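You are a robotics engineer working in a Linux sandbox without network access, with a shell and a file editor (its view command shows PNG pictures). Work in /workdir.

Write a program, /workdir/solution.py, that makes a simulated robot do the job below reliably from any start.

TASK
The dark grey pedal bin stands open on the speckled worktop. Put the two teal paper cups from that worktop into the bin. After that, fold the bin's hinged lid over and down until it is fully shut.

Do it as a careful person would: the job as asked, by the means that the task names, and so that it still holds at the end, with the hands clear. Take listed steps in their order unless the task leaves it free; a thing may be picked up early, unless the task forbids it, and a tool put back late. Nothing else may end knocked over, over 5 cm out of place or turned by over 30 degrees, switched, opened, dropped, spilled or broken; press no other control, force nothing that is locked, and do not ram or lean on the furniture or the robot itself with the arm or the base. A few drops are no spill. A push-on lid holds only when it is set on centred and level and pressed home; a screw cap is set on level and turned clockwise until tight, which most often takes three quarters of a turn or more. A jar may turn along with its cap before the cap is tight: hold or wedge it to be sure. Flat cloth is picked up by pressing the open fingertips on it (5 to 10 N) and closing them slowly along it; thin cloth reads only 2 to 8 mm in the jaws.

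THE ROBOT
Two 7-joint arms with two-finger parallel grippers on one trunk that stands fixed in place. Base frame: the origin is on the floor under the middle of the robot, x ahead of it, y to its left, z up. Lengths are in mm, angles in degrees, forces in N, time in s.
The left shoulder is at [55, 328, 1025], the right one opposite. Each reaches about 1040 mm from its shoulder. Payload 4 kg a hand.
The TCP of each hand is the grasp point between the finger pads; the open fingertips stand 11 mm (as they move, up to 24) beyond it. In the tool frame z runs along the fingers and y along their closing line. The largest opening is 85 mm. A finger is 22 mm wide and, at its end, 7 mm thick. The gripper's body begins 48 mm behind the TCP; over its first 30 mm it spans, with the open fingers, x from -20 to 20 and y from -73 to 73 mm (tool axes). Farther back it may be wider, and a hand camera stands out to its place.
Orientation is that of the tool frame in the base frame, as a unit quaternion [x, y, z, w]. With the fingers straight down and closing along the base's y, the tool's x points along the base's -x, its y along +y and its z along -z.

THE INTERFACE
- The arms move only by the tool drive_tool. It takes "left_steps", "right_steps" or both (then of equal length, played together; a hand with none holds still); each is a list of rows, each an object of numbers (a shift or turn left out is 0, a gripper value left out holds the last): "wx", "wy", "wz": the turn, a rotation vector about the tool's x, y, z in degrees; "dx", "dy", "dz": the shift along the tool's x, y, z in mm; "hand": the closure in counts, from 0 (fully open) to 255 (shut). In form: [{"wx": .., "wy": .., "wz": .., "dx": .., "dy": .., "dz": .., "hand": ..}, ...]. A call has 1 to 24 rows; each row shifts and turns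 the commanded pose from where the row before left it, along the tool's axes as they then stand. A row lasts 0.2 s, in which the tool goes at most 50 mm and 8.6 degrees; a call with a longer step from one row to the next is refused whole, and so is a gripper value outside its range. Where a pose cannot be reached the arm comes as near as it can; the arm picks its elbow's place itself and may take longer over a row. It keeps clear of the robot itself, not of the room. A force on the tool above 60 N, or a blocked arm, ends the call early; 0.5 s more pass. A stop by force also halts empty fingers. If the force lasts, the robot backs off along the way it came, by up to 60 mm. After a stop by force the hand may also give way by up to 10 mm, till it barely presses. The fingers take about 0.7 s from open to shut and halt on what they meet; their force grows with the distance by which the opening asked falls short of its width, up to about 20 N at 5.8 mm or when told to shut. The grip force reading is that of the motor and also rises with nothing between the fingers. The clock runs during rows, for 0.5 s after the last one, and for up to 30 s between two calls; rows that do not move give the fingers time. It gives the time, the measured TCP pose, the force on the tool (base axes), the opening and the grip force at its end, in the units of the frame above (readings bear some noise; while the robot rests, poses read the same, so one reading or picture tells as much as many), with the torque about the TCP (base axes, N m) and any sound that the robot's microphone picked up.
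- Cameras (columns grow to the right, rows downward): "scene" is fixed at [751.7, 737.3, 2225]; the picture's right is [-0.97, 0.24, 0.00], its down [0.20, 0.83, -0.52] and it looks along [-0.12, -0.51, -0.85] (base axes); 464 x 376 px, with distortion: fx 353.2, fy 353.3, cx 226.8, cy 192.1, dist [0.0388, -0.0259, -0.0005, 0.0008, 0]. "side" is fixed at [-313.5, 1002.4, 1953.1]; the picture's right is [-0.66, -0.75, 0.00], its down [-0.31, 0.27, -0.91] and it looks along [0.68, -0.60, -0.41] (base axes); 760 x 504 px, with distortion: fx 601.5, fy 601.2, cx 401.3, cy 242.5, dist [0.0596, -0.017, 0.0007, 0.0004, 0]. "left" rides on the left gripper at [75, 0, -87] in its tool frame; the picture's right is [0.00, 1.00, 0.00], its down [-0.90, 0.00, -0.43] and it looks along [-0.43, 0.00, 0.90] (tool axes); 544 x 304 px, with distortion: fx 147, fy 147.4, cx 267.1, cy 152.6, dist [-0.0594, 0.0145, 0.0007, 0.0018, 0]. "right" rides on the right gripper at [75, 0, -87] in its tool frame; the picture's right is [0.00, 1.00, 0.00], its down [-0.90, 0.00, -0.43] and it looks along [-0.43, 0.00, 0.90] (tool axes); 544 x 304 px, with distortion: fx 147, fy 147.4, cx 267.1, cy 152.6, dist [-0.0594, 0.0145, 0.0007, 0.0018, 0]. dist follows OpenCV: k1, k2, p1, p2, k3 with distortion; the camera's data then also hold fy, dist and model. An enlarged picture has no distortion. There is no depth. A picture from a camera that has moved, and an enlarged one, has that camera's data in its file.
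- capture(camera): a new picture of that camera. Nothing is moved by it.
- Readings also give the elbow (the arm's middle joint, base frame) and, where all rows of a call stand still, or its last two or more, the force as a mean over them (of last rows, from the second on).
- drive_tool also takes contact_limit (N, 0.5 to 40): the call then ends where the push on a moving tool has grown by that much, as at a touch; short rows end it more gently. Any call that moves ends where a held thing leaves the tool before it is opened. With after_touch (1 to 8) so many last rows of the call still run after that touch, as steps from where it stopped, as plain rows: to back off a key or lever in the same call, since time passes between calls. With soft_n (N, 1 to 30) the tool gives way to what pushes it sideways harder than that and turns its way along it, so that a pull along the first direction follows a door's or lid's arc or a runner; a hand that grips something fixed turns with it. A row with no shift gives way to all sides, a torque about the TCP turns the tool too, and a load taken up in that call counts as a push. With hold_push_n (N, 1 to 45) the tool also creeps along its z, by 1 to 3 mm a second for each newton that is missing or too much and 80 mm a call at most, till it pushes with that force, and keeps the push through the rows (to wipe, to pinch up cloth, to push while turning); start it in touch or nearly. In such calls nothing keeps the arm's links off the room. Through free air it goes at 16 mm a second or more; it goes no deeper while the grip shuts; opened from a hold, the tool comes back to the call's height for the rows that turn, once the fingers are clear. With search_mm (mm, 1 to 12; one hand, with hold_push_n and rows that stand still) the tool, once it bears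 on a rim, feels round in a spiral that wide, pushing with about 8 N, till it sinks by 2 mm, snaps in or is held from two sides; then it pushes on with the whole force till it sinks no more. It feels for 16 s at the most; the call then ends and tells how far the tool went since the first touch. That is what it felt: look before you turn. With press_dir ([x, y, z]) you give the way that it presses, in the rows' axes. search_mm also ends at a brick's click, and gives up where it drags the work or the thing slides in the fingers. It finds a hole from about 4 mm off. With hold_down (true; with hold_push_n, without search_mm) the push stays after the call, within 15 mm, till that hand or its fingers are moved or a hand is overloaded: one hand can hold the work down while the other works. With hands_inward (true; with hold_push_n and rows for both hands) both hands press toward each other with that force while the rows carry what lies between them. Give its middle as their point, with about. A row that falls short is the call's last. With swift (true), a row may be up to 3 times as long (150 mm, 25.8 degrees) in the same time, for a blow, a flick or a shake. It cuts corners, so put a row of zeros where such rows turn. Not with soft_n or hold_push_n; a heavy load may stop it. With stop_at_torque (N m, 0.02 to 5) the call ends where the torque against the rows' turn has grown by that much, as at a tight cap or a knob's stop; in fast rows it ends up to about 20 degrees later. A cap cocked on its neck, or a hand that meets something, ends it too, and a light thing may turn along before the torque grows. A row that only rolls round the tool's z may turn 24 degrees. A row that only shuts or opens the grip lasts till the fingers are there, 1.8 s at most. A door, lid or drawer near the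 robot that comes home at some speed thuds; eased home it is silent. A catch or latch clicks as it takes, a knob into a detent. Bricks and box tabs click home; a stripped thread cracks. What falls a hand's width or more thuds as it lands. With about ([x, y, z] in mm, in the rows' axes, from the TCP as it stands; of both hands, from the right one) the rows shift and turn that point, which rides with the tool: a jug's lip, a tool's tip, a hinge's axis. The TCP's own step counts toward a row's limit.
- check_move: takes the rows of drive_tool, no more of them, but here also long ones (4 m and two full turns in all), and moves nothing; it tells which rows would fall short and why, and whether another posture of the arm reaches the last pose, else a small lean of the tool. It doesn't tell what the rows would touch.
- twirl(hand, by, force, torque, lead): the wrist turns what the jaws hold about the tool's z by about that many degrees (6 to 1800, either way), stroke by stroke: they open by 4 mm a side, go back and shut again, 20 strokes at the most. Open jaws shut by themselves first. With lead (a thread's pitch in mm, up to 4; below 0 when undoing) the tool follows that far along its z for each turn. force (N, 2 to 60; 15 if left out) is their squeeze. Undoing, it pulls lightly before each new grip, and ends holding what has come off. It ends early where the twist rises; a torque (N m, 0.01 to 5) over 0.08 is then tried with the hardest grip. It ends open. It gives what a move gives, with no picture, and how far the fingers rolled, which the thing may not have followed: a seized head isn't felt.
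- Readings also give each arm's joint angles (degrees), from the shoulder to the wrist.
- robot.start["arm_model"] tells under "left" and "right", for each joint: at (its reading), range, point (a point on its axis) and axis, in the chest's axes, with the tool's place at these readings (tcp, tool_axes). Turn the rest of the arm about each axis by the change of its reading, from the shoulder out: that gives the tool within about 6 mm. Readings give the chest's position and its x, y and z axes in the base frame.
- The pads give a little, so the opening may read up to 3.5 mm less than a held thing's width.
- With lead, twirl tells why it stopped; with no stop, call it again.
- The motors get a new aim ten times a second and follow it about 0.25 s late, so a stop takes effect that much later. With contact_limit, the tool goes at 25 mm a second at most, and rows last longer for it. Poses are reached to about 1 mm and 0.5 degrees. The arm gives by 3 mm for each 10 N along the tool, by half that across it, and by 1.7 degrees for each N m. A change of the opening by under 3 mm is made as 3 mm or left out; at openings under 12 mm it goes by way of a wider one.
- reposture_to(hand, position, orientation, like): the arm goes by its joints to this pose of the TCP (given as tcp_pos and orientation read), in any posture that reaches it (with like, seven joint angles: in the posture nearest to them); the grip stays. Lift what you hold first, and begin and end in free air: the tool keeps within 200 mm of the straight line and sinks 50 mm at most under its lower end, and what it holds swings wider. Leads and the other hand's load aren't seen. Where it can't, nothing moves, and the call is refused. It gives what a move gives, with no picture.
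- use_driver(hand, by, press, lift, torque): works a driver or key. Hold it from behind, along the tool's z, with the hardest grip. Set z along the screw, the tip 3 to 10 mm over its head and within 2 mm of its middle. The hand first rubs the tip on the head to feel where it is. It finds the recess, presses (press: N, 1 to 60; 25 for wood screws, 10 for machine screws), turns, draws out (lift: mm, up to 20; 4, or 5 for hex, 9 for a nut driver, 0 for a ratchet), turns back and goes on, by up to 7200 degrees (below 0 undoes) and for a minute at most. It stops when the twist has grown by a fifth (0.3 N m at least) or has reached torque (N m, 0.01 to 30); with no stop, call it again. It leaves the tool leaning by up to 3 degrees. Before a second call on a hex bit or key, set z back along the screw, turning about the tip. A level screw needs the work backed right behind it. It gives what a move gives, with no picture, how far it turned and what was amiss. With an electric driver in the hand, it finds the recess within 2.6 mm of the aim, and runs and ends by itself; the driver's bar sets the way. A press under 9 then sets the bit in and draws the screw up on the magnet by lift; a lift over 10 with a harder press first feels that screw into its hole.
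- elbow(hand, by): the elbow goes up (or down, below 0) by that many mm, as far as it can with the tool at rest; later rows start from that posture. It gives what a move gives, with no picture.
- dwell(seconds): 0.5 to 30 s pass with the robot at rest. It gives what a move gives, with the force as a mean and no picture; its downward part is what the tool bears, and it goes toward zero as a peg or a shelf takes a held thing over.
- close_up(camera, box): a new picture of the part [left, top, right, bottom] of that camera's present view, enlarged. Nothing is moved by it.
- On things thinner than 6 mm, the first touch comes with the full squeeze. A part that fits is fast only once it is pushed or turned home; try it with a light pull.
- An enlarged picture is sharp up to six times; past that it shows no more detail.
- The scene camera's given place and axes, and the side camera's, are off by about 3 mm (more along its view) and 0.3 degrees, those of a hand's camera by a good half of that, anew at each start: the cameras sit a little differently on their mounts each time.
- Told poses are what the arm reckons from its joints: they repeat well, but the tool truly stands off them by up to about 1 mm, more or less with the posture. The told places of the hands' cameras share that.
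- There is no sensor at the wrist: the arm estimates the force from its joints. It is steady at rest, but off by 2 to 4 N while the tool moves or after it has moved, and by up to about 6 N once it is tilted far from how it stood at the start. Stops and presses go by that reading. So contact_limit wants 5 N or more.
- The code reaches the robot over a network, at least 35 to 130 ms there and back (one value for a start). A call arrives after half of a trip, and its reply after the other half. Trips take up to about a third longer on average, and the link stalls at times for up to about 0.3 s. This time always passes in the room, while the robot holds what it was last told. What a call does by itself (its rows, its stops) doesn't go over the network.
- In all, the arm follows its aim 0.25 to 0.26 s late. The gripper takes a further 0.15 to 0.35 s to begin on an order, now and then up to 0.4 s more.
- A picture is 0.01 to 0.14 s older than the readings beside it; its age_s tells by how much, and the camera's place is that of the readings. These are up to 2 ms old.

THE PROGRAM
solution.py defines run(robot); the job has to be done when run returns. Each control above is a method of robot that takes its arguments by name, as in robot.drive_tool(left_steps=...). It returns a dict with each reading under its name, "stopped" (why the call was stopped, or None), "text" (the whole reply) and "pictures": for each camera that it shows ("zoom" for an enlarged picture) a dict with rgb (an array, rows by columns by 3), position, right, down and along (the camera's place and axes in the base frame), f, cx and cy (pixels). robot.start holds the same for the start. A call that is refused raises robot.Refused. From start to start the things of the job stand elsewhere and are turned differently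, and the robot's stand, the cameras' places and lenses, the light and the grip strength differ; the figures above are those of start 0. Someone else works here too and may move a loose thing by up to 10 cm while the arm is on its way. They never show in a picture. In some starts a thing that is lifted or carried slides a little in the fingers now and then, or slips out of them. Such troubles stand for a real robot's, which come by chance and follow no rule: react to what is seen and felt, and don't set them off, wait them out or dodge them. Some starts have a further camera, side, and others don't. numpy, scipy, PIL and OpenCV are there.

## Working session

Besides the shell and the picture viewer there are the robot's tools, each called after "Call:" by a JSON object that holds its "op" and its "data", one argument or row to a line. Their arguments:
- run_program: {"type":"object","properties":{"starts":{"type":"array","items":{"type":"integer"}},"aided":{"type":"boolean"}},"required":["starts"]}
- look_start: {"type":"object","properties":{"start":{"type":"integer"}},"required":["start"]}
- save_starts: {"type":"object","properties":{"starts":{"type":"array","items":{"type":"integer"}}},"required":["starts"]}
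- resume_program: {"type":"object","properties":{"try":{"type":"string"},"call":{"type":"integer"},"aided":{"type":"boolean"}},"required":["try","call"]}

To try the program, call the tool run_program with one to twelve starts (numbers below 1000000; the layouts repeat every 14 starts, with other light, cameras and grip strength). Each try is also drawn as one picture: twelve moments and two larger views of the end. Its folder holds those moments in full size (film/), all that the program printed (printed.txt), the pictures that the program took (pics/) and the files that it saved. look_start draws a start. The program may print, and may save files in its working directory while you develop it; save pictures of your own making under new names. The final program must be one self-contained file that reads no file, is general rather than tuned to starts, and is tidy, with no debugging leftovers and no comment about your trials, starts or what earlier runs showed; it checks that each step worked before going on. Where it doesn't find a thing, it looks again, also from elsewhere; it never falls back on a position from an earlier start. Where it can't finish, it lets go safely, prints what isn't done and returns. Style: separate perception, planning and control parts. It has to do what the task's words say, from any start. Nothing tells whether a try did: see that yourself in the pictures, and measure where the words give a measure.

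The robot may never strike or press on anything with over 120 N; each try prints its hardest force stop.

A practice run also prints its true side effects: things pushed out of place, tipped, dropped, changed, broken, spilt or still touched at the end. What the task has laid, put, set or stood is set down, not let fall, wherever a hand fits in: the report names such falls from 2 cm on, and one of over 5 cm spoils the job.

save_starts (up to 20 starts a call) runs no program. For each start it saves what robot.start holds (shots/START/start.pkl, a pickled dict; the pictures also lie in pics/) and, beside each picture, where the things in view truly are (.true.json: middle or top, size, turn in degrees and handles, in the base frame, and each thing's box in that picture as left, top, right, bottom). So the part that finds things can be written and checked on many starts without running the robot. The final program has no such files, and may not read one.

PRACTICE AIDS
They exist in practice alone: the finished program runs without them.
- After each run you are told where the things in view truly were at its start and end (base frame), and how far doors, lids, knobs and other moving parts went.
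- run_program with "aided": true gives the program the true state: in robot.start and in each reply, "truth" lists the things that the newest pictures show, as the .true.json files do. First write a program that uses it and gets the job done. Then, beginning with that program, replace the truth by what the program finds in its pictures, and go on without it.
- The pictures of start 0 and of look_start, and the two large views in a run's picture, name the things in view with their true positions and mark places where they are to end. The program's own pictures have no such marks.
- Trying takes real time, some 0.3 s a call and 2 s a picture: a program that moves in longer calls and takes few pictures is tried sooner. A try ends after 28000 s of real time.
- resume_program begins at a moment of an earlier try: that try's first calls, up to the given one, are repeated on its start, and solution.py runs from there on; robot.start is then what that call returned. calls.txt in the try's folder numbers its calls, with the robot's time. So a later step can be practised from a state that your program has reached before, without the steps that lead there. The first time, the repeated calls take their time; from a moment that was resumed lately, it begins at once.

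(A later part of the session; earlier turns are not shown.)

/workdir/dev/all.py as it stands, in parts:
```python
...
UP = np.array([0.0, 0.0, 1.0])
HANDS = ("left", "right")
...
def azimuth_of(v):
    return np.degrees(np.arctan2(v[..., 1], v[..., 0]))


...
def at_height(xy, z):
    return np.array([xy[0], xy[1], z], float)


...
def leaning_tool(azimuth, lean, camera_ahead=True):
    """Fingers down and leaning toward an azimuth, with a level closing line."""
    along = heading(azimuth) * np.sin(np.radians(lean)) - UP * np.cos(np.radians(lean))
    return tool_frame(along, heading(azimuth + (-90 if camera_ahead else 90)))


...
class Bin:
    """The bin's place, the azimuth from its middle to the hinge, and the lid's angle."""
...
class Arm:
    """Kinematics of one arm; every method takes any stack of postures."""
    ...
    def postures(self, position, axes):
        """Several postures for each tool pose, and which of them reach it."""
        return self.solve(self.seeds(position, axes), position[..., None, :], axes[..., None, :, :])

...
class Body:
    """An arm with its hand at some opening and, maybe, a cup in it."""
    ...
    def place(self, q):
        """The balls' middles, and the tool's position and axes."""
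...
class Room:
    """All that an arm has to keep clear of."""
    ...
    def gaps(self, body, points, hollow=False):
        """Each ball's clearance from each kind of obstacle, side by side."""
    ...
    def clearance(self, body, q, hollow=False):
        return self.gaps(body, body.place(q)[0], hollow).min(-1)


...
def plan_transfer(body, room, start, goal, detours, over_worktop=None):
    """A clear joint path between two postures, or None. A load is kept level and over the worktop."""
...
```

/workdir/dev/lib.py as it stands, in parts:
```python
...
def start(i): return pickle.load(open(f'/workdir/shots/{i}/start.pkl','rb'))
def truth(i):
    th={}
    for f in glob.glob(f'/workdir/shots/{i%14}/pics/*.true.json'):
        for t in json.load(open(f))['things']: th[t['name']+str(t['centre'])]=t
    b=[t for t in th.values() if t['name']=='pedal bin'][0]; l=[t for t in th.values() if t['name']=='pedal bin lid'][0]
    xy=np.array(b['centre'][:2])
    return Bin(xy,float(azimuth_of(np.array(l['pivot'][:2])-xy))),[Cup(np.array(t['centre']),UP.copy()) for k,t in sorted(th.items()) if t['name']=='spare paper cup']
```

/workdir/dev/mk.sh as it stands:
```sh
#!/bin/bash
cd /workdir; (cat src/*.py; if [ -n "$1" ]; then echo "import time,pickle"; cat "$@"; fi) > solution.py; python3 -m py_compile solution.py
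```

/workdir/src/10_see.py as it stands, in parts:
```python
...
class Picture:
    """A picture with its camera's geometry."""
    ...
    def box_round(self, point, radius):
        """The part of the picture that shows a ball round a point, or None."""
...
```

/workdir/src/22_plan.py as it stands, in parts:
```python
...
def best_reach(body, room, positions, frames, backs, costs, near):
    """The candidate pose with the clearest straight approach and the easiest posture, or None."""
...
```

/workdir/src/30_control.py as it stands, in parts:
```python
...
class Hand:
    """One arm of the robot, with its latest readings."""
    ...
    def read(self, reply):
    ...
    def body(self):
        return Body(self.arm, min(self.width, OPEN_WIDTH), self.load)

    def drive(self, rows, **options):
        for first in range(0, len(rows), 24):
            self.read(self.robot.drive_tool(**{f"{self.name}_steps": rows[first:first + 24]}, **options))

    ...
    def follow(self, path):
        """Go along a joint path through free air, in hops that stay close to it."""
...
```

```bash
cd /workdir && cat src/22_plan.py src/30_control.py dev/e4.py dev/lib.py
```

```text
@dataclass
class Reach:
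    """A tool pose, and the posture from which a straight move gets there."""
    arm: Arm
    hover: np.ndarray
    position: np.ndarray
    axes: np.ndarray
    back: np.ndarray  # from the pose to the hovering place
    cost: float


def best_reach(body, room, positions, frames, backs, costs, near):
    """The candidate pose with the clearest straight approach and the easiest posture, or None."""
    arm = body.arm
    positions, backs = (np.broadcast_to(v, frames.shape[:-1]) for v in (positions, backs))
    wrists = np.stack([positions, positions + backs]) - frames[..., 2] * arm.hand_length
    within = np.flatnonzero(np.linalg.norm(wrists - arm.shoulder, axis=-1).max(0) < arm.span - 5)
    if not len(within):
        return None
    q, reached = arm.postures(positions[within], frames[within])
    index = within[np.nonzero(reached)[0]]
    if not len(index):
        return None
    steps, fine = [q[reached]], True
    for share in (0.25, 0.5, 0.75, 1.0):
        q, reached = arm.solve(steps[-1], positions[index] + share * backs[index], frames[index], rounds=10)
        steps.append(q)
        fine = fine & reached
    paths = np.stack(steps, 1)
    points = body.place(paths)[0]
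    gaps = replace(room, clutter=None).gaps(body, points)
    cost = (np.broadcast_to(costs, len(frames))[index] + 0.03 * shortfall(gaps.min(1), 30).max(-1) ** 2
            + 0.002 * (shortfall(gaps.min(1), 40) ** 2).sum(-1) + 0.05 * (arm.strain(paths).max(1) ** 2).sum(-1)
            + 0.03 * np.abs(paths[:, -1] - near).sum(-1))
    if room.clutter is not None:
        cost += 0.05 * shortfall((room.clutter(points) - body.radii)[..., body.kinds != LOAD].min((1, 2)), 20) ** 2
    cost[~fine | (gaps.min((1, 2)) < 5) | (paths[..., 3].min(1) < 12)] = np.inf
    best = np.argmin(cost)
    k = index[best]
    return Reach(arm, paths[best, -1], positions[k], frames[k], backs[k], cost[best]) if cost[best] < np.inf else None


def lift_for(frames):
    """The way up and back from a grasp."""
    return 110 * unit(1.5 * UP - frames[..., 2])


def grip_point(cup):
    """Where the TCP goes to take a cup."""
    if cup.lying:
        return cup.middle + 8 * cup.axis + 4 * UP
    return cup.middle + UP * (CUP_HALF - GRIP_DEPTH - (8 if cup.axis[2] < 0 else 0))


def plan_grasp(arm, room, cup, near, leans):
    """The best grasp across a cup. A lean below zero has the camera behind the fingers."""
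    target = grip_point(cup)
    bearing = azimuth_of(target - arm.shoulder)
    frames, costs = [], []
    for lean in leans:
        if cup.lying:
            for way, side in itertools.product((0, 180), (0, -12, 12, -22, 22)):
                level = heading(azimuth_of(cup.axis) + way)
                frames.append(turn(level, side) @ leaning_tool(azimuth_of(level), abs(lean), lean >= 0))
                costs.append(0.15 * abs(abs(lean) - 35) + 0.5 * abs(side) + 3 * (way == 0))
        else:
            for swing in range(-180, 180, 20) if abs(lean) < 15 else range(-75, 76, 15):
                frames.append(leaning_tool(bearing + swing, abs(lean), lean >= 0))
                costs.append(0.1 * abs(lean) + 0.02 * abs(swing))
    frames = np.array(frames)
    return best_reach(Body(arm), room, target, frames, lift_for(frames), costs, near)


def plan_put_down(arm, room, load, spot, near):
    """A pose that rests a held cup on the worktop at a spot, standing if the grip allows it."""
    lying = np.sin(np.radians(CUP_LEAN)) * UP + np.cos(np.radians(CUP_LEAN)) * heading(0.0)
    frames, positions, costs = [], [], []
    for axis, cost in ((UP, 0), (-UP, 15), (lying, 60)):
        aim = [-UP if axis is lying else heading(90.0), np.array([0.0, 0, 1]) if axis is lying else np.array([0.0, 1, 0])]
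        frame = Rotation.align_vectors([axis, aim[0]], [load.axis, aim[1]], [np.inf, 1])[0].as_matrix()
        for swing in range(0, 360, 15):
            frames.append(turn(UP, swing) @ frame)
            positions.append(at_height(spot, WORKTOP_Z + cup_drop(axis[2]) + 1.5) - frames[-1] @ load.middle)
            costs.append(cost)
    frames = np.array(frames)
    return best_reach(Body(arm, OPEN_WIDTH, load), room, np.array(positions), frames, lift_for(frames), costs, near)


@dataclass
class Route:
    """How a cup is to go on: into the bin, or to a spot on the worktop from where it can."""
    grasp: Reach
    lowering: Lowering = None
    spot: np.ndarray = None


class RoutePlanner:
    """Finds routes for cups while the bin and what is in it stay as they are."""

    DIRECT_LEANS = (10, 0, 20, 30, 38)
    FETCH_LEANS = (0, 20, 30, 40, 50, 60, -20, -35, -50)

    def __init__(self, arms, homes, bin_room, leave_room):
        self.arms, self.homes, self.bin_room, self.leave_room = arms, homes, bin_room, leave_room
        self.lowerings = {}
        distance = {name: np.linalg.norm(bin_room.bin.xy - arm.shoulder[:2]) for name, arm in arms.items()}
        self.fillers = sorted((name for name in arms if distance[name] < max(720, min(distance.values()) + 1)), key=distance.get)

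    def lowering(self, grasp, cup):
        load = cup.seen_from(grasp.position, grasp.axes)
        key = (grasp.arm.name, *np.round(load.middle), *np.round(20 * load.axis))
        if key not in self.lowerings:
            self.lowerings[key] = plan_lowering(grasp.arm, load, self.bin_room, self.leave_room)
        return self.lowerings[key]

    def direct(self, cup, rooms, postures):
        """The best route with one grasp, and its cost."""
        best = None, np.inf
        for name, lean in itertools.product(self.fillers, self.DIRECT_LEANS):
            grasp = plan_grasp(self.arms[name], rooms[name], cup, postures[name], [lean])
            lowering = grasp and self.lowering(grasp, cup)
            if lowering and lowering.possible:
                cost = grasp.cost + 0.3 * lowering.cost + 40 * (not lowering.good)
                best = min(best, (Route(grasp, lowering), cost), key=lambda option: option[1])
        return best

    def spots(self, cup, rooms, worktop, count=14):
        """Free spots of the worktop that promise an easy grasp to an arm that can fill the bin."""
        points = worktop.free_points()
        inset = worktop.inset(points)
        room = rooms[self.fillers[0]]
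        span = np.min([np.linalg.norm(points - self.arms[name].shoulder[:2], axis=-1) for name in self.fillers], 0)
        cost = (0.5 * shortfall(660, span) + 0.3 * shortfall(span, 480) + 0.7 * shortfall(inset, 110)
                + 0.7 * shortfall(np.linalg.norm(points - room.bin.xy, axis=-1), 280)
                + 0.05 * np.linalg.norm(points - cup.middle[:2], axis=-1))
        cost[(inset < 50) | (np.linalg.norm(points - room.bin.xy, axis=-1) < 190)] = np.inf
        for other in room.cups:
            cost[np.linalg.norm(points - other.middle[:2], axis=-1) < 105] = np.inf
        for _ in range(count):
            if not len(points) or cost.min() == np.inf:
                return
            spot = points[np.argmin(cost)]
            cost[np.linalg.norm(points - spot, axis=-1) < 25] = np.inf
            yield spot

    def relay(self, cup, rooms, postures, worktop):
        """The best route by way of a spot on the worktop, and its cost."""
        grasps = [plan_grasp(self.arms[name], rooms[name], cup, postures[name], self.FETCH_LEANS) for name in HANDS]
        grasps = [grasp for grasp in grasps if grasp]
        best = None, np.inf
        for spot in self.spots(cup, rooms, worktop) if grasps else ():
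            onward = self.direct(Cup(at_height(spot, WORKTOP_Z + CUP_HALF), UP), rooms, self.homes)[1]
            onward += 30 + 0.4 * shortfall(worktop.inset(spot), 90)
            for grasp in grasps if onward < best[1] else ():
                load = cup.seen_from(grasp.position, grasp.axes)
                put = plan_put_down(grasp.arm, rooms[grasp.arm.name], load, spot, grasp.hover)
                if put and onward + 0.5 * (grasp.cost + put.cost) < best[1]:
                    best = Route(grasp, spot=spot), onward + 0.5 * (grasp.cost + put.cost)
        return best

    def route(self, cup, rooms, postures, worktop, may_relay):
        direct = self.direct(cup, rooms, postures)
        if direct[0] and (direct[1] < 55 or not may_relay):
            return direct[0]
        return min(direct, self.relay(cup, rooms, postures, worktop), key=lambda option: option[1])[0]


CAGE_WIDTH = 46.0  # the jaws stand this far open round the lid's edge
CAGE_OVERLAP = 23.0  # and the fingertips this far inside it


@dataclass
class Folding:
    """A joint path that slips the jaws over the lid's edge, leads it down and draws them off."""
    arm: Arm
    path: np.ndarray
    cost: float


def plan_folding(arms, rooms):
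    """The best way found to lead the lid down, or None."""
    drafts = [draft for name in HANDS for around in (0, -30, 30, -55, 55, -80, 80)
              for draft in folding_drafts(arms[name], rooms[name], around)]
    plans = [polish() for _, polish in sorted(drafts, key=lambda draft: draft[0])[:8]]
    return min(filter(None, plans), key=lambda plan: plan.cost, default=None)


def folding_drafts(arm, room, around):
    """Rough paths for one place on the lid's edge, each with its cost and a way to polish it."""
    bin_ = room.bin
    body = Body(arm, CAGE_WIDTH)
    ahead = fingertip(CAGE_WIDTH) - 10
    radial = np.array([np.cos(np.radians(around)), np.sin(np.radians(around))])
    inset = LID_RADIUS - CAGE_OVERLAP + 10
    lowest = np.degrees(np.arcsin((BIN_RIM_Z + 22 + CAGE_WIDTH / 2 - HINGE_Z - 6) / (LID_RADIUS + inset * radial[0])))
    first = max(bin_.lid, lowest + 1)
    angles = np.r_[first, first, np.linspace(first, lowest, 14), lowest, lowest]
    radii = inset + np.r_[80, 40, np.zeros(14), 30, 65]
    targets = bin_.lid_point(LID_RADIUS + radii * radial[0], radii * radial[1], 6, angles)
    out, across, normal = bin_.lid_axes(angles)
    inward = -(radial[0] * out + radial[1] * across)
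    slack = np.interp(angles, [lowest, 45], [2, 14])
    bare = replace(room, bin=None)

    def faults(q):
        points, position, axes = body.place(q)
        skew = 90 - np.abs(angle_between(axes[..., 1], normal) - 90)
        lid = np.where(body.kinds == FINGER, 99, lid_distance(points, bin_, angles) - body.radii)
        return (position + ahead * axes[..., 2] - targets, skew - slack, angle_between(axes[..., 2], inward) - 20,
                lid, room.bin_gaps(body, points), bare.gaps(body, points))

    def residuals(q):
        miss, skew, slant, lid, rim, rest = faults(q)
        turns = np.stack([0.4 * shortfall(0, skew), 0.15 * shortfall(0, slant)], -1)
        return np.concatenate([2 * miss, turns, 0.3 * shortfall(lid, np.where(body.kinds, 14, 40)), 0.3 * shortfall(rest, 40),
                               0.7 * shortfall(rim, np.where(body.kinds, 7, 30)), 0.12 * arm.strain(q)], -1)

    def polish(path):
        path, cost = relax(arm, path, residuals, tension=0.1, swivel=0.8, rounds=60)
        miss, skew, slant, lid, rim, rest = faults(path)
        sound = (np.abs(miss).max() < 3 and skew.max() < 16 and slant.max() < 35
                 and min(lid.min(), rim.min(), rest.min() - 10) > 2 and path[:, 3].min() > 10)
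        return Folding(arm, path, cost + 0.3 * abs(around)) if sound else None

    frames = []
    for slant, skew, flip in itertools.product((-40, -15, 15, 40), (-0.5, 0, 0.5), (-1, 1)):
        along = inward * np.cos(np.radians(slant)) + np.cross(normal, inward) * np.sin(np.radians(slant))
        frames.append(tool_frame(along + skew * normal * (angles - lowest)[:, None] / LID_OPEN, flip * normal))
    frames = np.array(frames)
    positions = targets - ahead * frames[..., 2]
    middle = len(angles) // 2
    steps = {middle: arm.postures(positions[:, middle], frames[:, middle])[0]}
    for k in [*range(middle + 1, len(angles)), *range(middle - 1, -1, -1)]:
        steps[k] = arm.solve(steps[k - np.sign(k - middle)], positions[:, k, None], frames[:, k, None], rounds=6)[0]
    paths = np.stack([steps[k] for k in range(len(angles))], -2).reshape(-1, len(angles), 7)
    costs = (residuals(paths) ** 2).sum((-1, -2)) + 0.02 * (np.diff(paths, axis=-2) ** 2).sum((-1, -2))
    for k in np.argsort(costs)[:3]:
        path, cost = relax(arm, paths[k], residuals, tension=0.1, swivel=0.8, rounds=6)
        yield cost + 0.3 * abs(around), lambda path=path: polish(path)


def plan_press(arm, room, near):
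    """A pose with the shut fingertips 25 mm over the front of the shut lid's dome."""
    bin_ = replace(room.bin, lid=0.0)
    point = bin_.lid_point(LID_RADIUS + 40, 0, np.interp(40, *LID_DOME) + 25)
    bearing = azimuth_of(point - arm.shoulder)
    options = list(itertools.product((-40, -20, 0, 20, 40), (40, 50, 60, 68)))
    frames = np.array([leaning_tool(bearing + swing, lean) for swing, lean in options])
    positions = point - frames @ press_corner()
    return best_reach(Body(arm, 0.0), replace(room, bin=bin_), positions, frames, 50 * UP, [0.2 * lean for _, lean in options], near)


def press_corner():
    """The lowest corner of the shut fingertips in the tool frame, when the camera is on top."""
    return np.array([-10.0, 0.0, fingertip(0.0) - 1])


# ======================================================================================
# Control: moves of one hand, each checked against the readings
# ======================================================================================


class Trouble(Exception):
    """A step did not go as planned."""


class Stopped(Trouble):
    """The robot ended a move early."""


class Hand:
    """One arm of the robot, with its latest readings."""

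    def __init__(self, robot, name):
        self.robot, self.name = robot, name
        self.arm = Arm(robot.start, name)
        self.load = None  # the cup in its fingers, in the tool frame
        self.read(robot.start)

    def read(self, reply):
        self.q = np.array(reply[f"{self.name}_joint angles"], float)
        self.position = np.array(reply[f"{self.name}_tcp_pos"], float)
        self.axes = Rotation.from_quat(reply[f"{self.name}_orientation"]).as_matrix()
        self.width = reply[f"{self.name}_gripper_width"]
        self.squeeze = reply[f"{self.name}_grasp_force"]
        if reply["stopped"]:
            raise Stopped(f"the {self.name} arm stopped: {reply['stopped']}")

    @property
    def body(self):
        return Body(self.arm, min(self.width, OPEN_WIDTH), self.load)

    def drive(self, rows, **options):
        for first in range(0, len(rows), 24):
            self.read(self.robot.drive_tool(**{f"{self.name}_steps": rows[first:first + 24]}, **options))

    def open_to(self, width):
        self.drive([{"hand": int(np.interp(width, [0, 30, 58, 72.5, OPEN_WIDTH], [255, 160, 80, 40, 0]))}])

    def glide(self, positions, frames=None, pace=15.0, touch=None):
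        """Move the tool in straight lines through poses, pace mm a row; stop at a touch of so many N."""
        positions = np.reshape(positions, (-1, 3))
        frames = np.broadcast_to(self.axes if frames is None else frames, (len(positions), 3, 3))
        rows, here, axes = [], self.position, self.axes
        for position, frame in zip(positions, frames):
            twist = Rotation.from_matrix(axes.T @ frame).as_rotvec(degrees=True)
            count = int(max(np.linalg.norm(position - here) / pace, np.linalg.norm(twist) / (0.25 * pace))) + 1
            for _ in range(count):
                values = [*((position - here) @ axes / count), *(twist / count)]
                rows.append(dict(zip(("dx", "dy", "dz", "wx", "wy", "wz"), map(float, values))))
                axes = axes @ Rotation.from_rotvec(twist / count, degrees=True).as_matrix()
            here = position
        self.drive(rows, **({"contact_limit": touch} if touch else {}))
        if np.linalg.norm(self.position - positions[-1]) > 8:
            raise Trouble(f"the {self.name} hand fell short of its aim")

    def follow(self, path):
        """Go along a joint path through free air, in hops that stay close to it."""
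        tools = self.arm.tool(path)[0]
        here = 0
        while here < len(path) - 1:
            ahead = here + 1
            while ahead + 1 < len(path):
                direct = self.arm.tool(np.linspace(path[here], path[ahead + 1], ahead + 2 - here))[0]
                if np.abs(path[ahead + 1] - path[here]).max() > 45 or np.abs(direct - tools[here:ahead + 2]).max() > 8:
                    break
                ahead += 1
            self.hop(path[ahead])
            here = ahead

    def hop(self, q):
        position, axes = self.arm.tool(q)
        try:
            self.read(self.robot.reposture_to(hand=self.name, position=position.tolist(), like=q.tolist(),
                                              orientation=Rotation.from_matrix(axes).as_quat().tolist()))
        except self.robot.Refused as refusal:
            raise Trouble(f"the {self.name} arm cannot take a posture: {refusal}")
        if np.abs(self.q - q).max() > 35:
            raise Trouble(f"the {self.name} arm took another posture than planned")


def run(robot):
    H={h:Hand(robot,h) for h in HANDS}
    T=robot.start['truth']; b=[t for t in T if t['name']=='pedal bin'][0]
    sc=Picture(robot.start['pictures']['scene'],'scene')
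    robot.close_up(camera='scene',box=sc.box_round(at_height(b['centre'],1330),230))
    for t in T:
        if t['name']=='spare paper cup':
            box=sc.box_round(np.array(t['centre']),110)
            if box: robot.close_up(camera='scene',box=box)
    for h,o in (HANDS,HANDS[::-1]):
        hand=H[h]; sg=1 if h=='left' else -1
        room=Room(other_arm=(H[o].body.place(H[o].q)[0],H[o].body.radii))
        frames=np.array([leaning_tool(-10*sg,50)])
        t=time.time()
        r=best_reach(hand.body,room,np.array([350,330.*sg,1370]),frames,0*UP,0,hand.q)
        path=plan_transfer(hand.body,room,hand.q,r.hover,[])
        print(h,hand.q,r.hover.round(),r.cost,time.time()-t)
        hand.follow(path); print(hand.q,hand.position)
    for h in HANDS:
        robot.capture(camera=h)
        robot.close_up(camera=h,box=[110,20,434,200])
    r=robot.capture(camera='scene')
    hand=H['left']
    if robot.start['left_tcp_pos'][1]>600:
        for c in range(20,256,20):
            hand.drive([{'hand':c}]); print(c,hand.width,hand.squeeze)
import glob,json,pickle,time,sys,os
os.environ.setdefault('OPENBLAS_NUM_THREADS','1')
import numpy as np
np.set_printoptions(precision=1,suppress=True,linewidth=170)
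exec(compile(''.join(open(f).read() for f in sorted(glob.glob('/workdir/src/*.py'))),'/workdir/dev/all.py','exec'))
open('/workdir/dev/all.py','w').write(''.join(open(f).read() for f in sorted(glob.glob('/workdir/src/*.py'))))
DBG=os.environ.get("DBG")
def start(i): return pickle.load(open(f'/workdir/shots/{i}/start.pkl','rb'))
def truth(i):
    th={}
    for f in glob.glob(f'/workdir/shots/{i%14}/pics/*.true.json'):
        for t in json.load(open(f))['things']: th[t['name']+str(t['centre'])]=t
    b=[t for t in th.values() if t['name']=='pedal bin'][0]; l=[t for t in th.values() if t['name']=='pedal bin lid'][0]
    xy=np.array(b['centre'][:2])
    return Bin(xy,float(azimuth_of(np.array(l['pivot'][:2])-xy))),[Cup(np.array(t['centre']),UP.copy()) for k,t in sorted(th.items()) if t['name']=='spare paper cup']
```

View /workdir/start0/pics/000_scene.png

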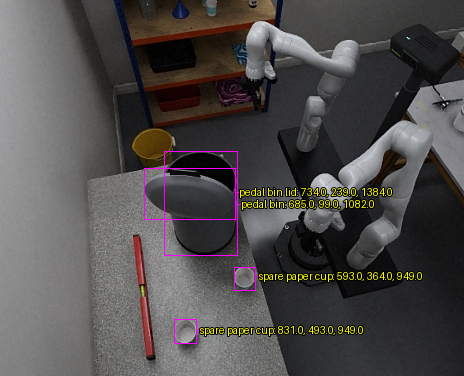

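View /workdir/dev/m.png

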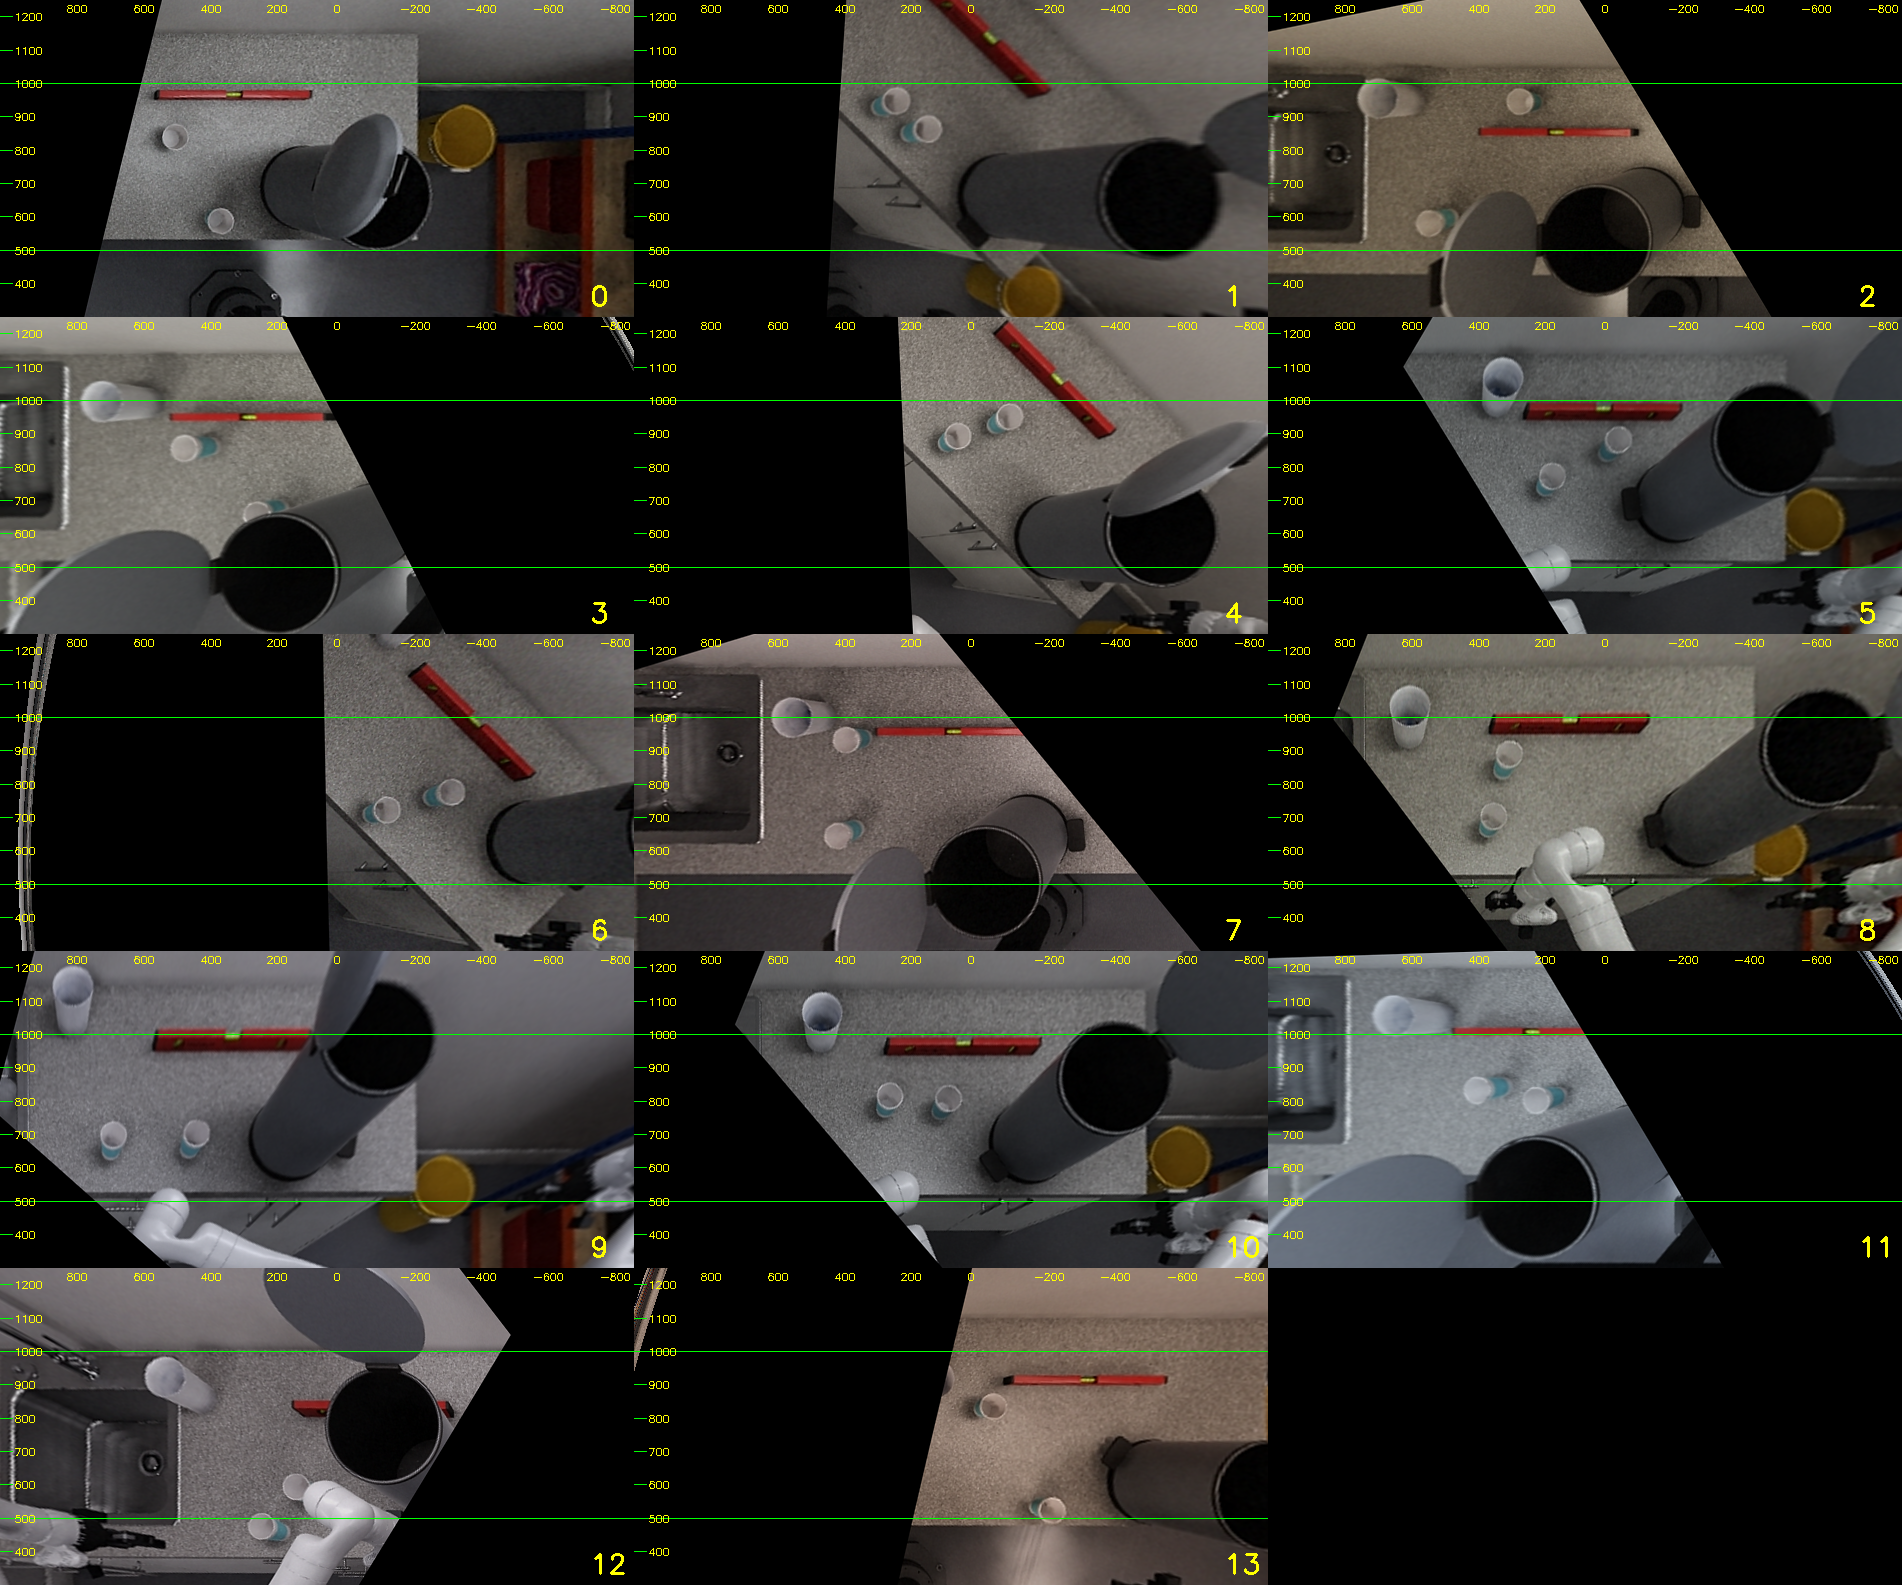

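```bash
cd /workdir && cat dev/tile.py dev/io_.py dev/top.py dev/t_low.py dev/t_fold.py; cat shots/0/pics/000_scene.true.json | head -c 2500; ls runs/007_start1 runs/007_start1/pics; cat runs/007_start1/printed.txt | tail -20
```

```text
import sys,cv2
from montage import tile
out,cols,w,h=sys.argv[1],*map(int,sys.argv[2:5])
ims=[]
for f in sys.argv[5:]:
    im=cv2.imread(f); cv2.putText(im,'/'.join(f.split('/')[-3::2])[-34:],(3,14),0,0.45,(0,255,255),1); ims.append(im)
cv2.imwrite(out,tile(ims,cols,w,h))
import json,cv2,numpy as np,pickle
def loadpic(f):
    d=json.load(open(f.replace('.png','.json')))
    for k in ('position','right','down','along','dist'):
        if k in d: d[k]=np.array(d[k],float)
    d['rgb']=cv2.imread(f)[...,::-1].copy(); return d
import sys; sys.path.insert(0,'dev')
from base import *
from grid3 import rect
from montage import tile
import json,glob
o=[]
for i in map(int,sys.argv[1:]):
    s=pickle.load(open(f'shots/{i}/start.pkl','rb'))
    z=s['pictures']['scene']
    a=np.arange(1000,-900,-3.); b=np.arange(1250,300,-3.)
    A,B=np.meshgrid(a,b); P=np.stack([B,A,0*A+910],-1)
    uv=project(z,P).astype(np.float32); im=cv2.remap(z['rgb'][...,::-1].copy(),uv[...,0],uv[...,1],cv2.INTER_CUBIC)
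    for t in range(400,1300,100): cv2.line(im,(0,int((1250-t)/3)),(12 if t%500 else 640,int((1250-t)/3)),(0,255,0)); cv2.putText(im,str(t),(14,int((1250-t)/3)+4),0,.35,(0,255,255))
    for t in range(-800,1000,200): cv2.putText(im,str(t),(int((1000-t)/3),12),0,.35,(0,255,255))
    cv2.putText(im,str(i),(590,305),0,0.9,(0,255,255),2)
    o.append(im)
cv2.imwrite('dev/m.png',tile(o,3,634,317))
from lib import *
for i in map(int,sys.argv[1:]):
    s=start(i); b,cups=truth(i)
    for h in HANDS:
        arm=Arm(s,h); D=np.linalg.norm(b.xy-arm.shoulder[:2])
        if D>760: continue
        for g in (0,30):
            R=leaning_tool(0,g); load=Cup(np.array([0,0,-CUP_HALF+GRIP_DEPTH]),UP).seen_from(np.zeros(3),R)
            room=Room(b); out=f'{i} {h} D{D:.0f} g{g}'
            for first in (True,False):
                t=time.time(); L=plan_lowering(arm,load,room,first)
                p,A=arm.tool(L.path[-1]); c=load.carried_by(p,A)
                bear=azimuth_of(b.mouth-arm.shoulder); off=turn(UP,-bear)@(c.middle-b.mouth)
                out+=f' | cost {L.cost:.0f} clr {L.clearance:.1f} fall {L.fall:.1f} tilt {L.tilt:.0f} off {off[:2].round()} cam {(azimuth_of(A[:,0])-bear+180)%360-180:.0f} q1 {L.path[-1,0]:.0f} q4min {L.path[:,3].min():.0f} {time.time()-t:.1f}s'
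                room=Room(b,[Cup(at_height(c.middle,BIN_FLOOR_Z+CUP_HALF),UP)])
            print(out,flush=True)
from lib import *
for i in map(int,sys.argv[1:]):
    s=start(i); b,cups=truth(i)
    arms={h:Arm(s,h) for h in HANDS}
    t=time.time(); F=plan_folding(arms,{h:Room(b) for h in HANDS})
    if not F: print(i,'none'); continue
    p,A=F.arm.tool(F.path); o,a,n=b.lid_axes(); d=p[2]-b.pivot
    P=plan_press(F.arm,Room(b),F.path[-1])
    print(i,arms['right'].shoulder,F.arm.name,f'cost {F.cost:.0f} around {np.degrees(np.arctan2(d@a,d@o-124)):.0f} skew {90-abs(angle_between(A[2,:,1],n)-90):.0f} camz {A[2,2,0]:.1f} {A[-1,2,0]:.1f}',F.path[0].round(),F.path[-1].round(),'press',P and round(P.cost),f'{time.time()-t:.1f}s',flush=True)
{"time_s": 0.0, "things": [{"name": "spare paper cup", "centre": [593.0, 364.0, 949.0], "size": [70.0, 69.0, 78.0], "yaw": 87.0, "tilt": 0, "foot_top_z": [910.0, 988.0], "box": [234, 267, 255, 290]}, {"name": "pedal bin", "centre": [685.0, 99.0, 1082.0], "size": [250.0, 250.0, 345.0], "yaw": -19.0, "tilt": 0, "foot_top_z": [910.0, 1255.0], "box": [164, 151, 237, 255]}, {"name": "spare paper cup", "centre": [831.0, 493.0, 949.0], "size": [70.0, 69.0, 78.0], "yaw": 9.0, "tilt": 0, "foot_top_z": [910.0, 988.0], "box": [174, 319, 196, 343]}, {"name": "pedal bin lid", "centre": [734.0, 239.0, 1384.0], "handles": [[733.0, 236.0, 1520.0]], "moves": "turns", "axis": [-0.94, 0.33, 0.0], "pivot": [726.0, 217.0, 1259.0], "now": 94.0, "shut_open": [0.0, 94.0], "box": [144, 168, 235, 219]}, {"name": "pedal", "centre": [636.0, -43.0, 949.0], "handles": [[635.0, -45.0, 954.0]], "moves": "turns", "axis": [0.94, -0.33, 0.0], "pivot": [716.0, 189.0, 946.0], "now": -0.0, "shut_open": [0.0, 6.0]}]}runs/007_start1:
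calls.txt
film
film.png
pics
printed.txt
solution.py

runs/007_start1/pics:
000_left.json
000_left.png
000_right.json
000_right.png
000_scene.json
000_scene.png
000_side.json
000_side.png
001_zoom.json
001_zoom.png
002_zoom.json
002_zoom.png
003_zoom.json
003_zoom.png
Traceback (most recent call last):
  File "solution.py", line 900, in run
    path=plan_transfer(hand.body,room,hand.q,r.hover,[])
                                             ^^^^^^^
AttributeError: 'NoneType' object has no attribute 'hover'
```

```bash
cd /workdir/dev && cat > t_s.py <<'E'
from lib import *
for i in range(14):
    s=start(i); b,cups=truth(i)
    print(i,'bin',b.xy,round(b.hinge),[ (s[h+'_tcp_pos'], np.round(s[h+'_joint angles'])) for h in HANDS][0], s['right_tcp_pos'],np.round(s['right_joint angles']), s['chest position'])
s=start(1)
arm=Arm(s,'left'); print(arm.shoulder,arm.span,arm.hand_length,arm.low,arm.high)
for x,lean in ((350,50),(400,50),(420,45),(380,40)):
    frames=np.array([leaning_tool(-10,lean)]); p=np.array([[x,330.,1370]])
    q,ok=arm.postures(p,frames); print(x,lean,q.round(),ok)
    B=Body(arm); print(Room().gaps(B,B.place(q)[0]).min(-1))
E
python3 t_s.py
```

```text
0 bin [685.  99.] 71 ([373.6, 335.6, 1129.6], array([-106.,  -15.,  -83.,   90.,  -14.,   92., -157.])) [373.0, -334.9, 1129.2] [-110.  -22.  -76.   90.  -21.   95. -148.] [0.0, 0.1, 1024.7]
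1 bin [659. -89.] -48 ([373.7, 335.4, 1129.4], array([109., -33.,  66.,  93.,  31., 100., 140.])) [373.1, -335.2, 1129.0] [117. -42.  60.  93.  37. 107. 128.] [-0.2, 0.1, 1024.8]
2 bin [ 630. -126.] 90 ([300.5, 570.7, 1130.2], array([ -70.,    5.,  -28.,   87.,    2.,   89., -137.])) [373.4, -335.4, 1129.3] [-110.  -22.  -76.   90.  -21.   95. -147.] [0.2, 0.1, 1024.7]
3 bin [ 638. -127.] 90 ([374.0, 336.1, 1129.1], array([109., -33.,  67.,  93.,  31., 100., 140.])) [373.2, -334.9, 1129.3] [117. -42.  60.  93.  37. 107. 128.] [0.0, -0.0, 1024.7]
4 bin [ 583. -263.] 40 ([374.1, 335.6, 1129.3], array([109., -33.,  67.,  93.,  31., 100., 140.])) [373.8, -335.0, 1128.8] [117. -42.  60.  93.  37. 107. 128.] [0.1, -0.0, 1024.8]
5 bin [ 703. -215.] -82 ([373.6, 335.5, 1129.6], array([-107.,  -15.,  -83.,   90.,  -15.,   92., -157.])) [373.8, -335.3, 1129.4] [-110.  -22.  -76.   90.  -22.   95. -148.] [0.1, -0.1, 1024.7]
6 bin [ 624. -573.] 52 ([374.1, 336.2, 1129.0], array([109., -33.,  67.,  93.,  31., 100., 140.])) [373.2, -335.1, 1129.4] [117. -42.  60.  93.  37. 107. 128.] [-0.1, -0.0, 1025.0]
7 bin [ 643. -186.] 95 ([373.6, 335.3, 1129.5], array([-107.,  -15.,  -83.,   90.,  -15.,   92., -157.])) [374.1, -334.8, 1129.5] [-110.  -22.  -76.   90.  -22.   95. -148.] [-0.0, -0.0, 1024.7]
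8 bin [ 671. -275.] -78 ([373.3, 335.5, 1129.4], array([-107.,  -15.,  -83.,   90.,  -15.,   92., -157.])) [373.9, -335.1, 1129.3] [-110.  -22.  -76.   90.  -22.   95. -148.] [-0.4, -0.2, 1024.7]
9 bin [680. 130.] 79 ([204.1, 639.4, 1129.9], array([ -92.,    5.,  -30.,   87.,    2.,   89., -118.])) [374.1, -335.4, 1129.6] [-110.  -22.  -76.   90.  -22.   95. -148.] [0.1, 0.0, 1024.8]
10 bin [ 683. -197.] -57 ([373.3, 335.4, 1129.6], array([-107.,  -15.,  -83.,   90.,  -15.,   92., -157.])) [373.4, -334.4, 1129.3] [-110.  -22.  -76.   90.  -22.   95. -148.] [-0.1, 0.1, 1025.0]
11 bin [ 673. -117.] 90 ([373.5, 335.7, 1129.3], array([-107.,  -15.,  -83.,   90.,  -15.,   92., -157.])) [373.0, -335.8, 1129.1] [-110.  -22.  -76.   90.  -21.   95. -148.] [0.1, 0.1, 1024.9]
12 bin [ 604. -316.] -1 ([373.9, 335.2, 1129.6], array([-107.,  -15.,  -83.,   90.,  -15.,   92., -157.])) [373.9, -335.0, 1129.3] [-110.  -22.  -76.   90.  -22.   95. -148.] [0.0, 0.0, 1024.6]
13 bin [ 610. -542.] -126 ([373.5, 335.4, 1129.8], array([-107.,  -15.,  -83.,   90.,  -15.,   92., -157.])) [373.8, -335.0, 1129.8] [-110.  -22.  -76.   90.  -22.   95. -148.] [0.0, -0.0, 1024.8]
[  64.9  328.3 1024.8] 735.271839348731 309.50008077543373 [-175. -126. -175.    2. -175. -117. -175.] [175. 126. 175. 145. 175. 117. 175.]
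350 50 [[[ -86.  -29.  -10.   84.  -59.  108.   59.]
  [ -95.  -30.  -11.   84.  -63.  113.   62.]
  [-113.   35. -163.   84.   39.   86.  -26.]
  [  90.   30.  171.   85.  -60.  113.   63.]
  [  65.  -36.   13.   85.   38.   87.  -28.]]] [[ True  True  True False  True]]
[[-15.4 -15.4 -15.4   0.4 -15.4]]
400 50 [[[ -90.  -27.  -20.   82.  -60.  101.   56.]
  [ -83.  -26.  -19.   82.  -56.   97.   53.]
  [ -98.   34. -154.   82.   47.   86.  -29.]
  [  89.   29.  165.   83.  -61.  106.   58.]
  [  79.  -35.   21.   83.   46.   88.  -31.]]] [[ True  True  True  True  True]]
[[22.3  0.  34.6 34.6 34.6]]
420 45 [[[ -96.  -25.  -29.   75.  -58.  103.   51.]
  [ -84.  -22.  -28.   75.  -51.   97.   47.]
  [ -86.   32. -147.   75.   49.   93.  -29.]
  [  87.   26.  156.   77.  -57.  105.   53.]
  [  90.  -33.   28.   77.   49.   94.  -30.]]] [[ True  True  True  True  True]]
[[43.  12.1 69.7 56.5 69.7]]
380 40 [[[ -96.  -25.  -25.   72.  -55.  111.   52.]
  [ -85.  -23.  -24.   72.  -49.  106.   48.]
  [ -86.   31. -151.   72.   48.  102.  -30.]
  [  88.   26.  160.   73.  -54.  113.   53.]
  [  90.  -32.   24.   73.   46.  103.  -31.]]] [[ True  True  True  True  True]]
[[44.3 14.5 46.3 46.3 46.3]]
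```

View /workdir/start0/pics/000_side.png

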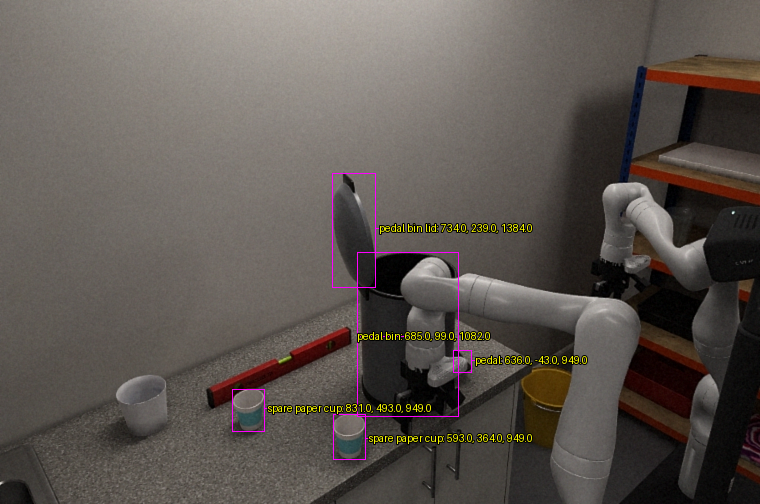

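```bash
cd /workdir && cat > dev/e4.py <<'E'
def run(robot):
    H={h:Hand(robot,h) for h in HANDS}
    T=robot.start['truth']; b=[t for t in T if t['name']=='pedal bin'][0]
    sc=Picture(robot.start['pictures']['scene'],'scene')
    robot.close_up(camera='scene',box=sc.box_round(at_height(b['centre'],1330),230))
    for h,o in (HANDS,HANDS[::-1]):
        hand=H[h]; sg=1 if h=='left' else -1
        room=Room(other_arm=(H[o].body.place(H[o].q)[0],H[o].body.radii))
        frames=np.array([leaning_tool(-15*sg,55)])
        t=time.time()
        r=best_reach(hand.body,room,np.array([410,340.*sg,1400]),frames,0*UP,0,hand.q)
        path=plan_transfer(hand.body,room,hand.q,r.hover,[])
        print(h,hand.q,r.hover.round(),r.cost,time.time()-t)
        hand.follow(path); print(hand.q,hand.position)
    for h in HANDS:
        robot.capture(camera=h)
        robot.close_up(camera=h,box=[110,20,434,200])
    r=robot.capture(camera='scene')
    hand=H['left']
    if robot.start['left_tcp_pos'][1]>600:
        for c in range(20,256,20):
            hand.drive([{'hand':c}]); print(c,hand.width,hand.squeeze)
E
cd dev; cat > t_s.py <<'E'
from lib import *
for i in range(14):
    s=start(i); b,cups=truth(i); out=[]
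    for h in HANDS:
        arm=Arm(s,h); sg=1 if h=='left' else -1; q=np.array(s[h+'_joint angles']); B=Body(arm)
        r=best_reach(B,Room(),np.array([410,340.*sg,1400]),np.array([leaning_tool(-15*sg,55)]),0*UP,0,q)
        p=plan_transfer(B,Room(),q,r.hover,[])
        out+=[r.hover.round(),Room(b).clearance(B,p).min().round()]
    print(i,*out)
E
python3 t_s.py; cd ..; dev/mk.sh dev/e4.py
```

```text
0 [-103.   35. -152.   79.   41.   79.  -19.] 35.0 [-104.   35. -152.   79.   41.   79.  -18.] 35.0
1 [ 73. -36.  23.  80.  39.  80. -20.] 35.0 [ 73. -36.  23.  81.  39.  80. -19.] 35.0
2 [-103.   35. -153.   79.   41.   80.  -19.] 35.0 [-104.   35. -152.   79.   41.   79.  -18.] 35.0
3 [ 73. -36.  23.  80.  39.  80. -19.] 35.0 [ 73. -36.  23.  80.  39.  80. -19.] 35.0
4 [ 73. -36.  23.  81.  39.  80. -19.] 35.0 [ 72. -36.  23.  81.  39.  80. -19.] 1.0
5 [-103.   35. -152.   79.   41.   79.  -19.] 35.0 [-104.   35. -152.   79.   41.   79.  -19.] 35.0
6 [ 73. -36.  23.  81.  39.  80. -19.] 35.0 [ 73. -36.  23.  81.  39.  80. -19.] 35.0
7 [-103.   35. -152.   79.   41.   79.  -19.] 35.0 [-104.   35. -152.   79.   41.   79.  -18.] 35.0
8 [-103.   35. -152.   79.   41.   79.  -19.] 35.0 [-103.   35. -152.   79.   41.   79.  -19.] 35.0
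9 [-103.   35. -152.   79.   41.   79.  -19.] 35.0 [-104.   35. -152.   79.   41.   79.  -18.] 35.0
10 [-103.   35. -152.   79.   41.   79.  -19.] 35.0 [-104.   35. -152.   79.   41.   79.  -18.] 35.0
11 [-103.   35. -152.   79.   41.   79.  -19.] 35.0 [-104.   35. -152.   79.   41.   79.  -18.] 35.0
12 [-103.   35. -152.   79.   41.   79.  -19.] 35.0 [-104.   35. -152.   79.   41.   79.  -18.] 21.0
13 [-103.   35. -152.   79.   41.   79.  -19.] 35.0 [-104.   35. -152.   79.   41.   79.  -19.] 35.0
```

```bash
cd /workdir && python3 - <<'E'
s=open('dev/e4.py').read()
s=s.replace("    sc=Picture(","    l=[t for t in T if t['name']=='pedal bin lid'][0]; xy=np.array(b['centre'][:2]); bin_=Bin(xy,float(azimuth_of(np.array(l['pivot'][:2])-xy)))\n    sc=Picture(")
s=s.replace("room=Room(other_arm","room=Room(bin_,other_arm")
s=s.replace("""        frames=np.array([leaning_tool(-15*sg,55)])
""","""        frames=np.array([leaning_tool(-15*sg,55)]*3)
""").replace("np.array([410,340.*sg,1400]),frames,0*UP,0,","np.array([[410,340.*sg,1400],[410,420.*sg,1400],[380,500.*sg,1400]]),frames,0*UP,[0,10,20],")
open('dev/e4.py','w').write(s)
E
dev/mk.sh dev/e4.py
```

```text
(no output)
```

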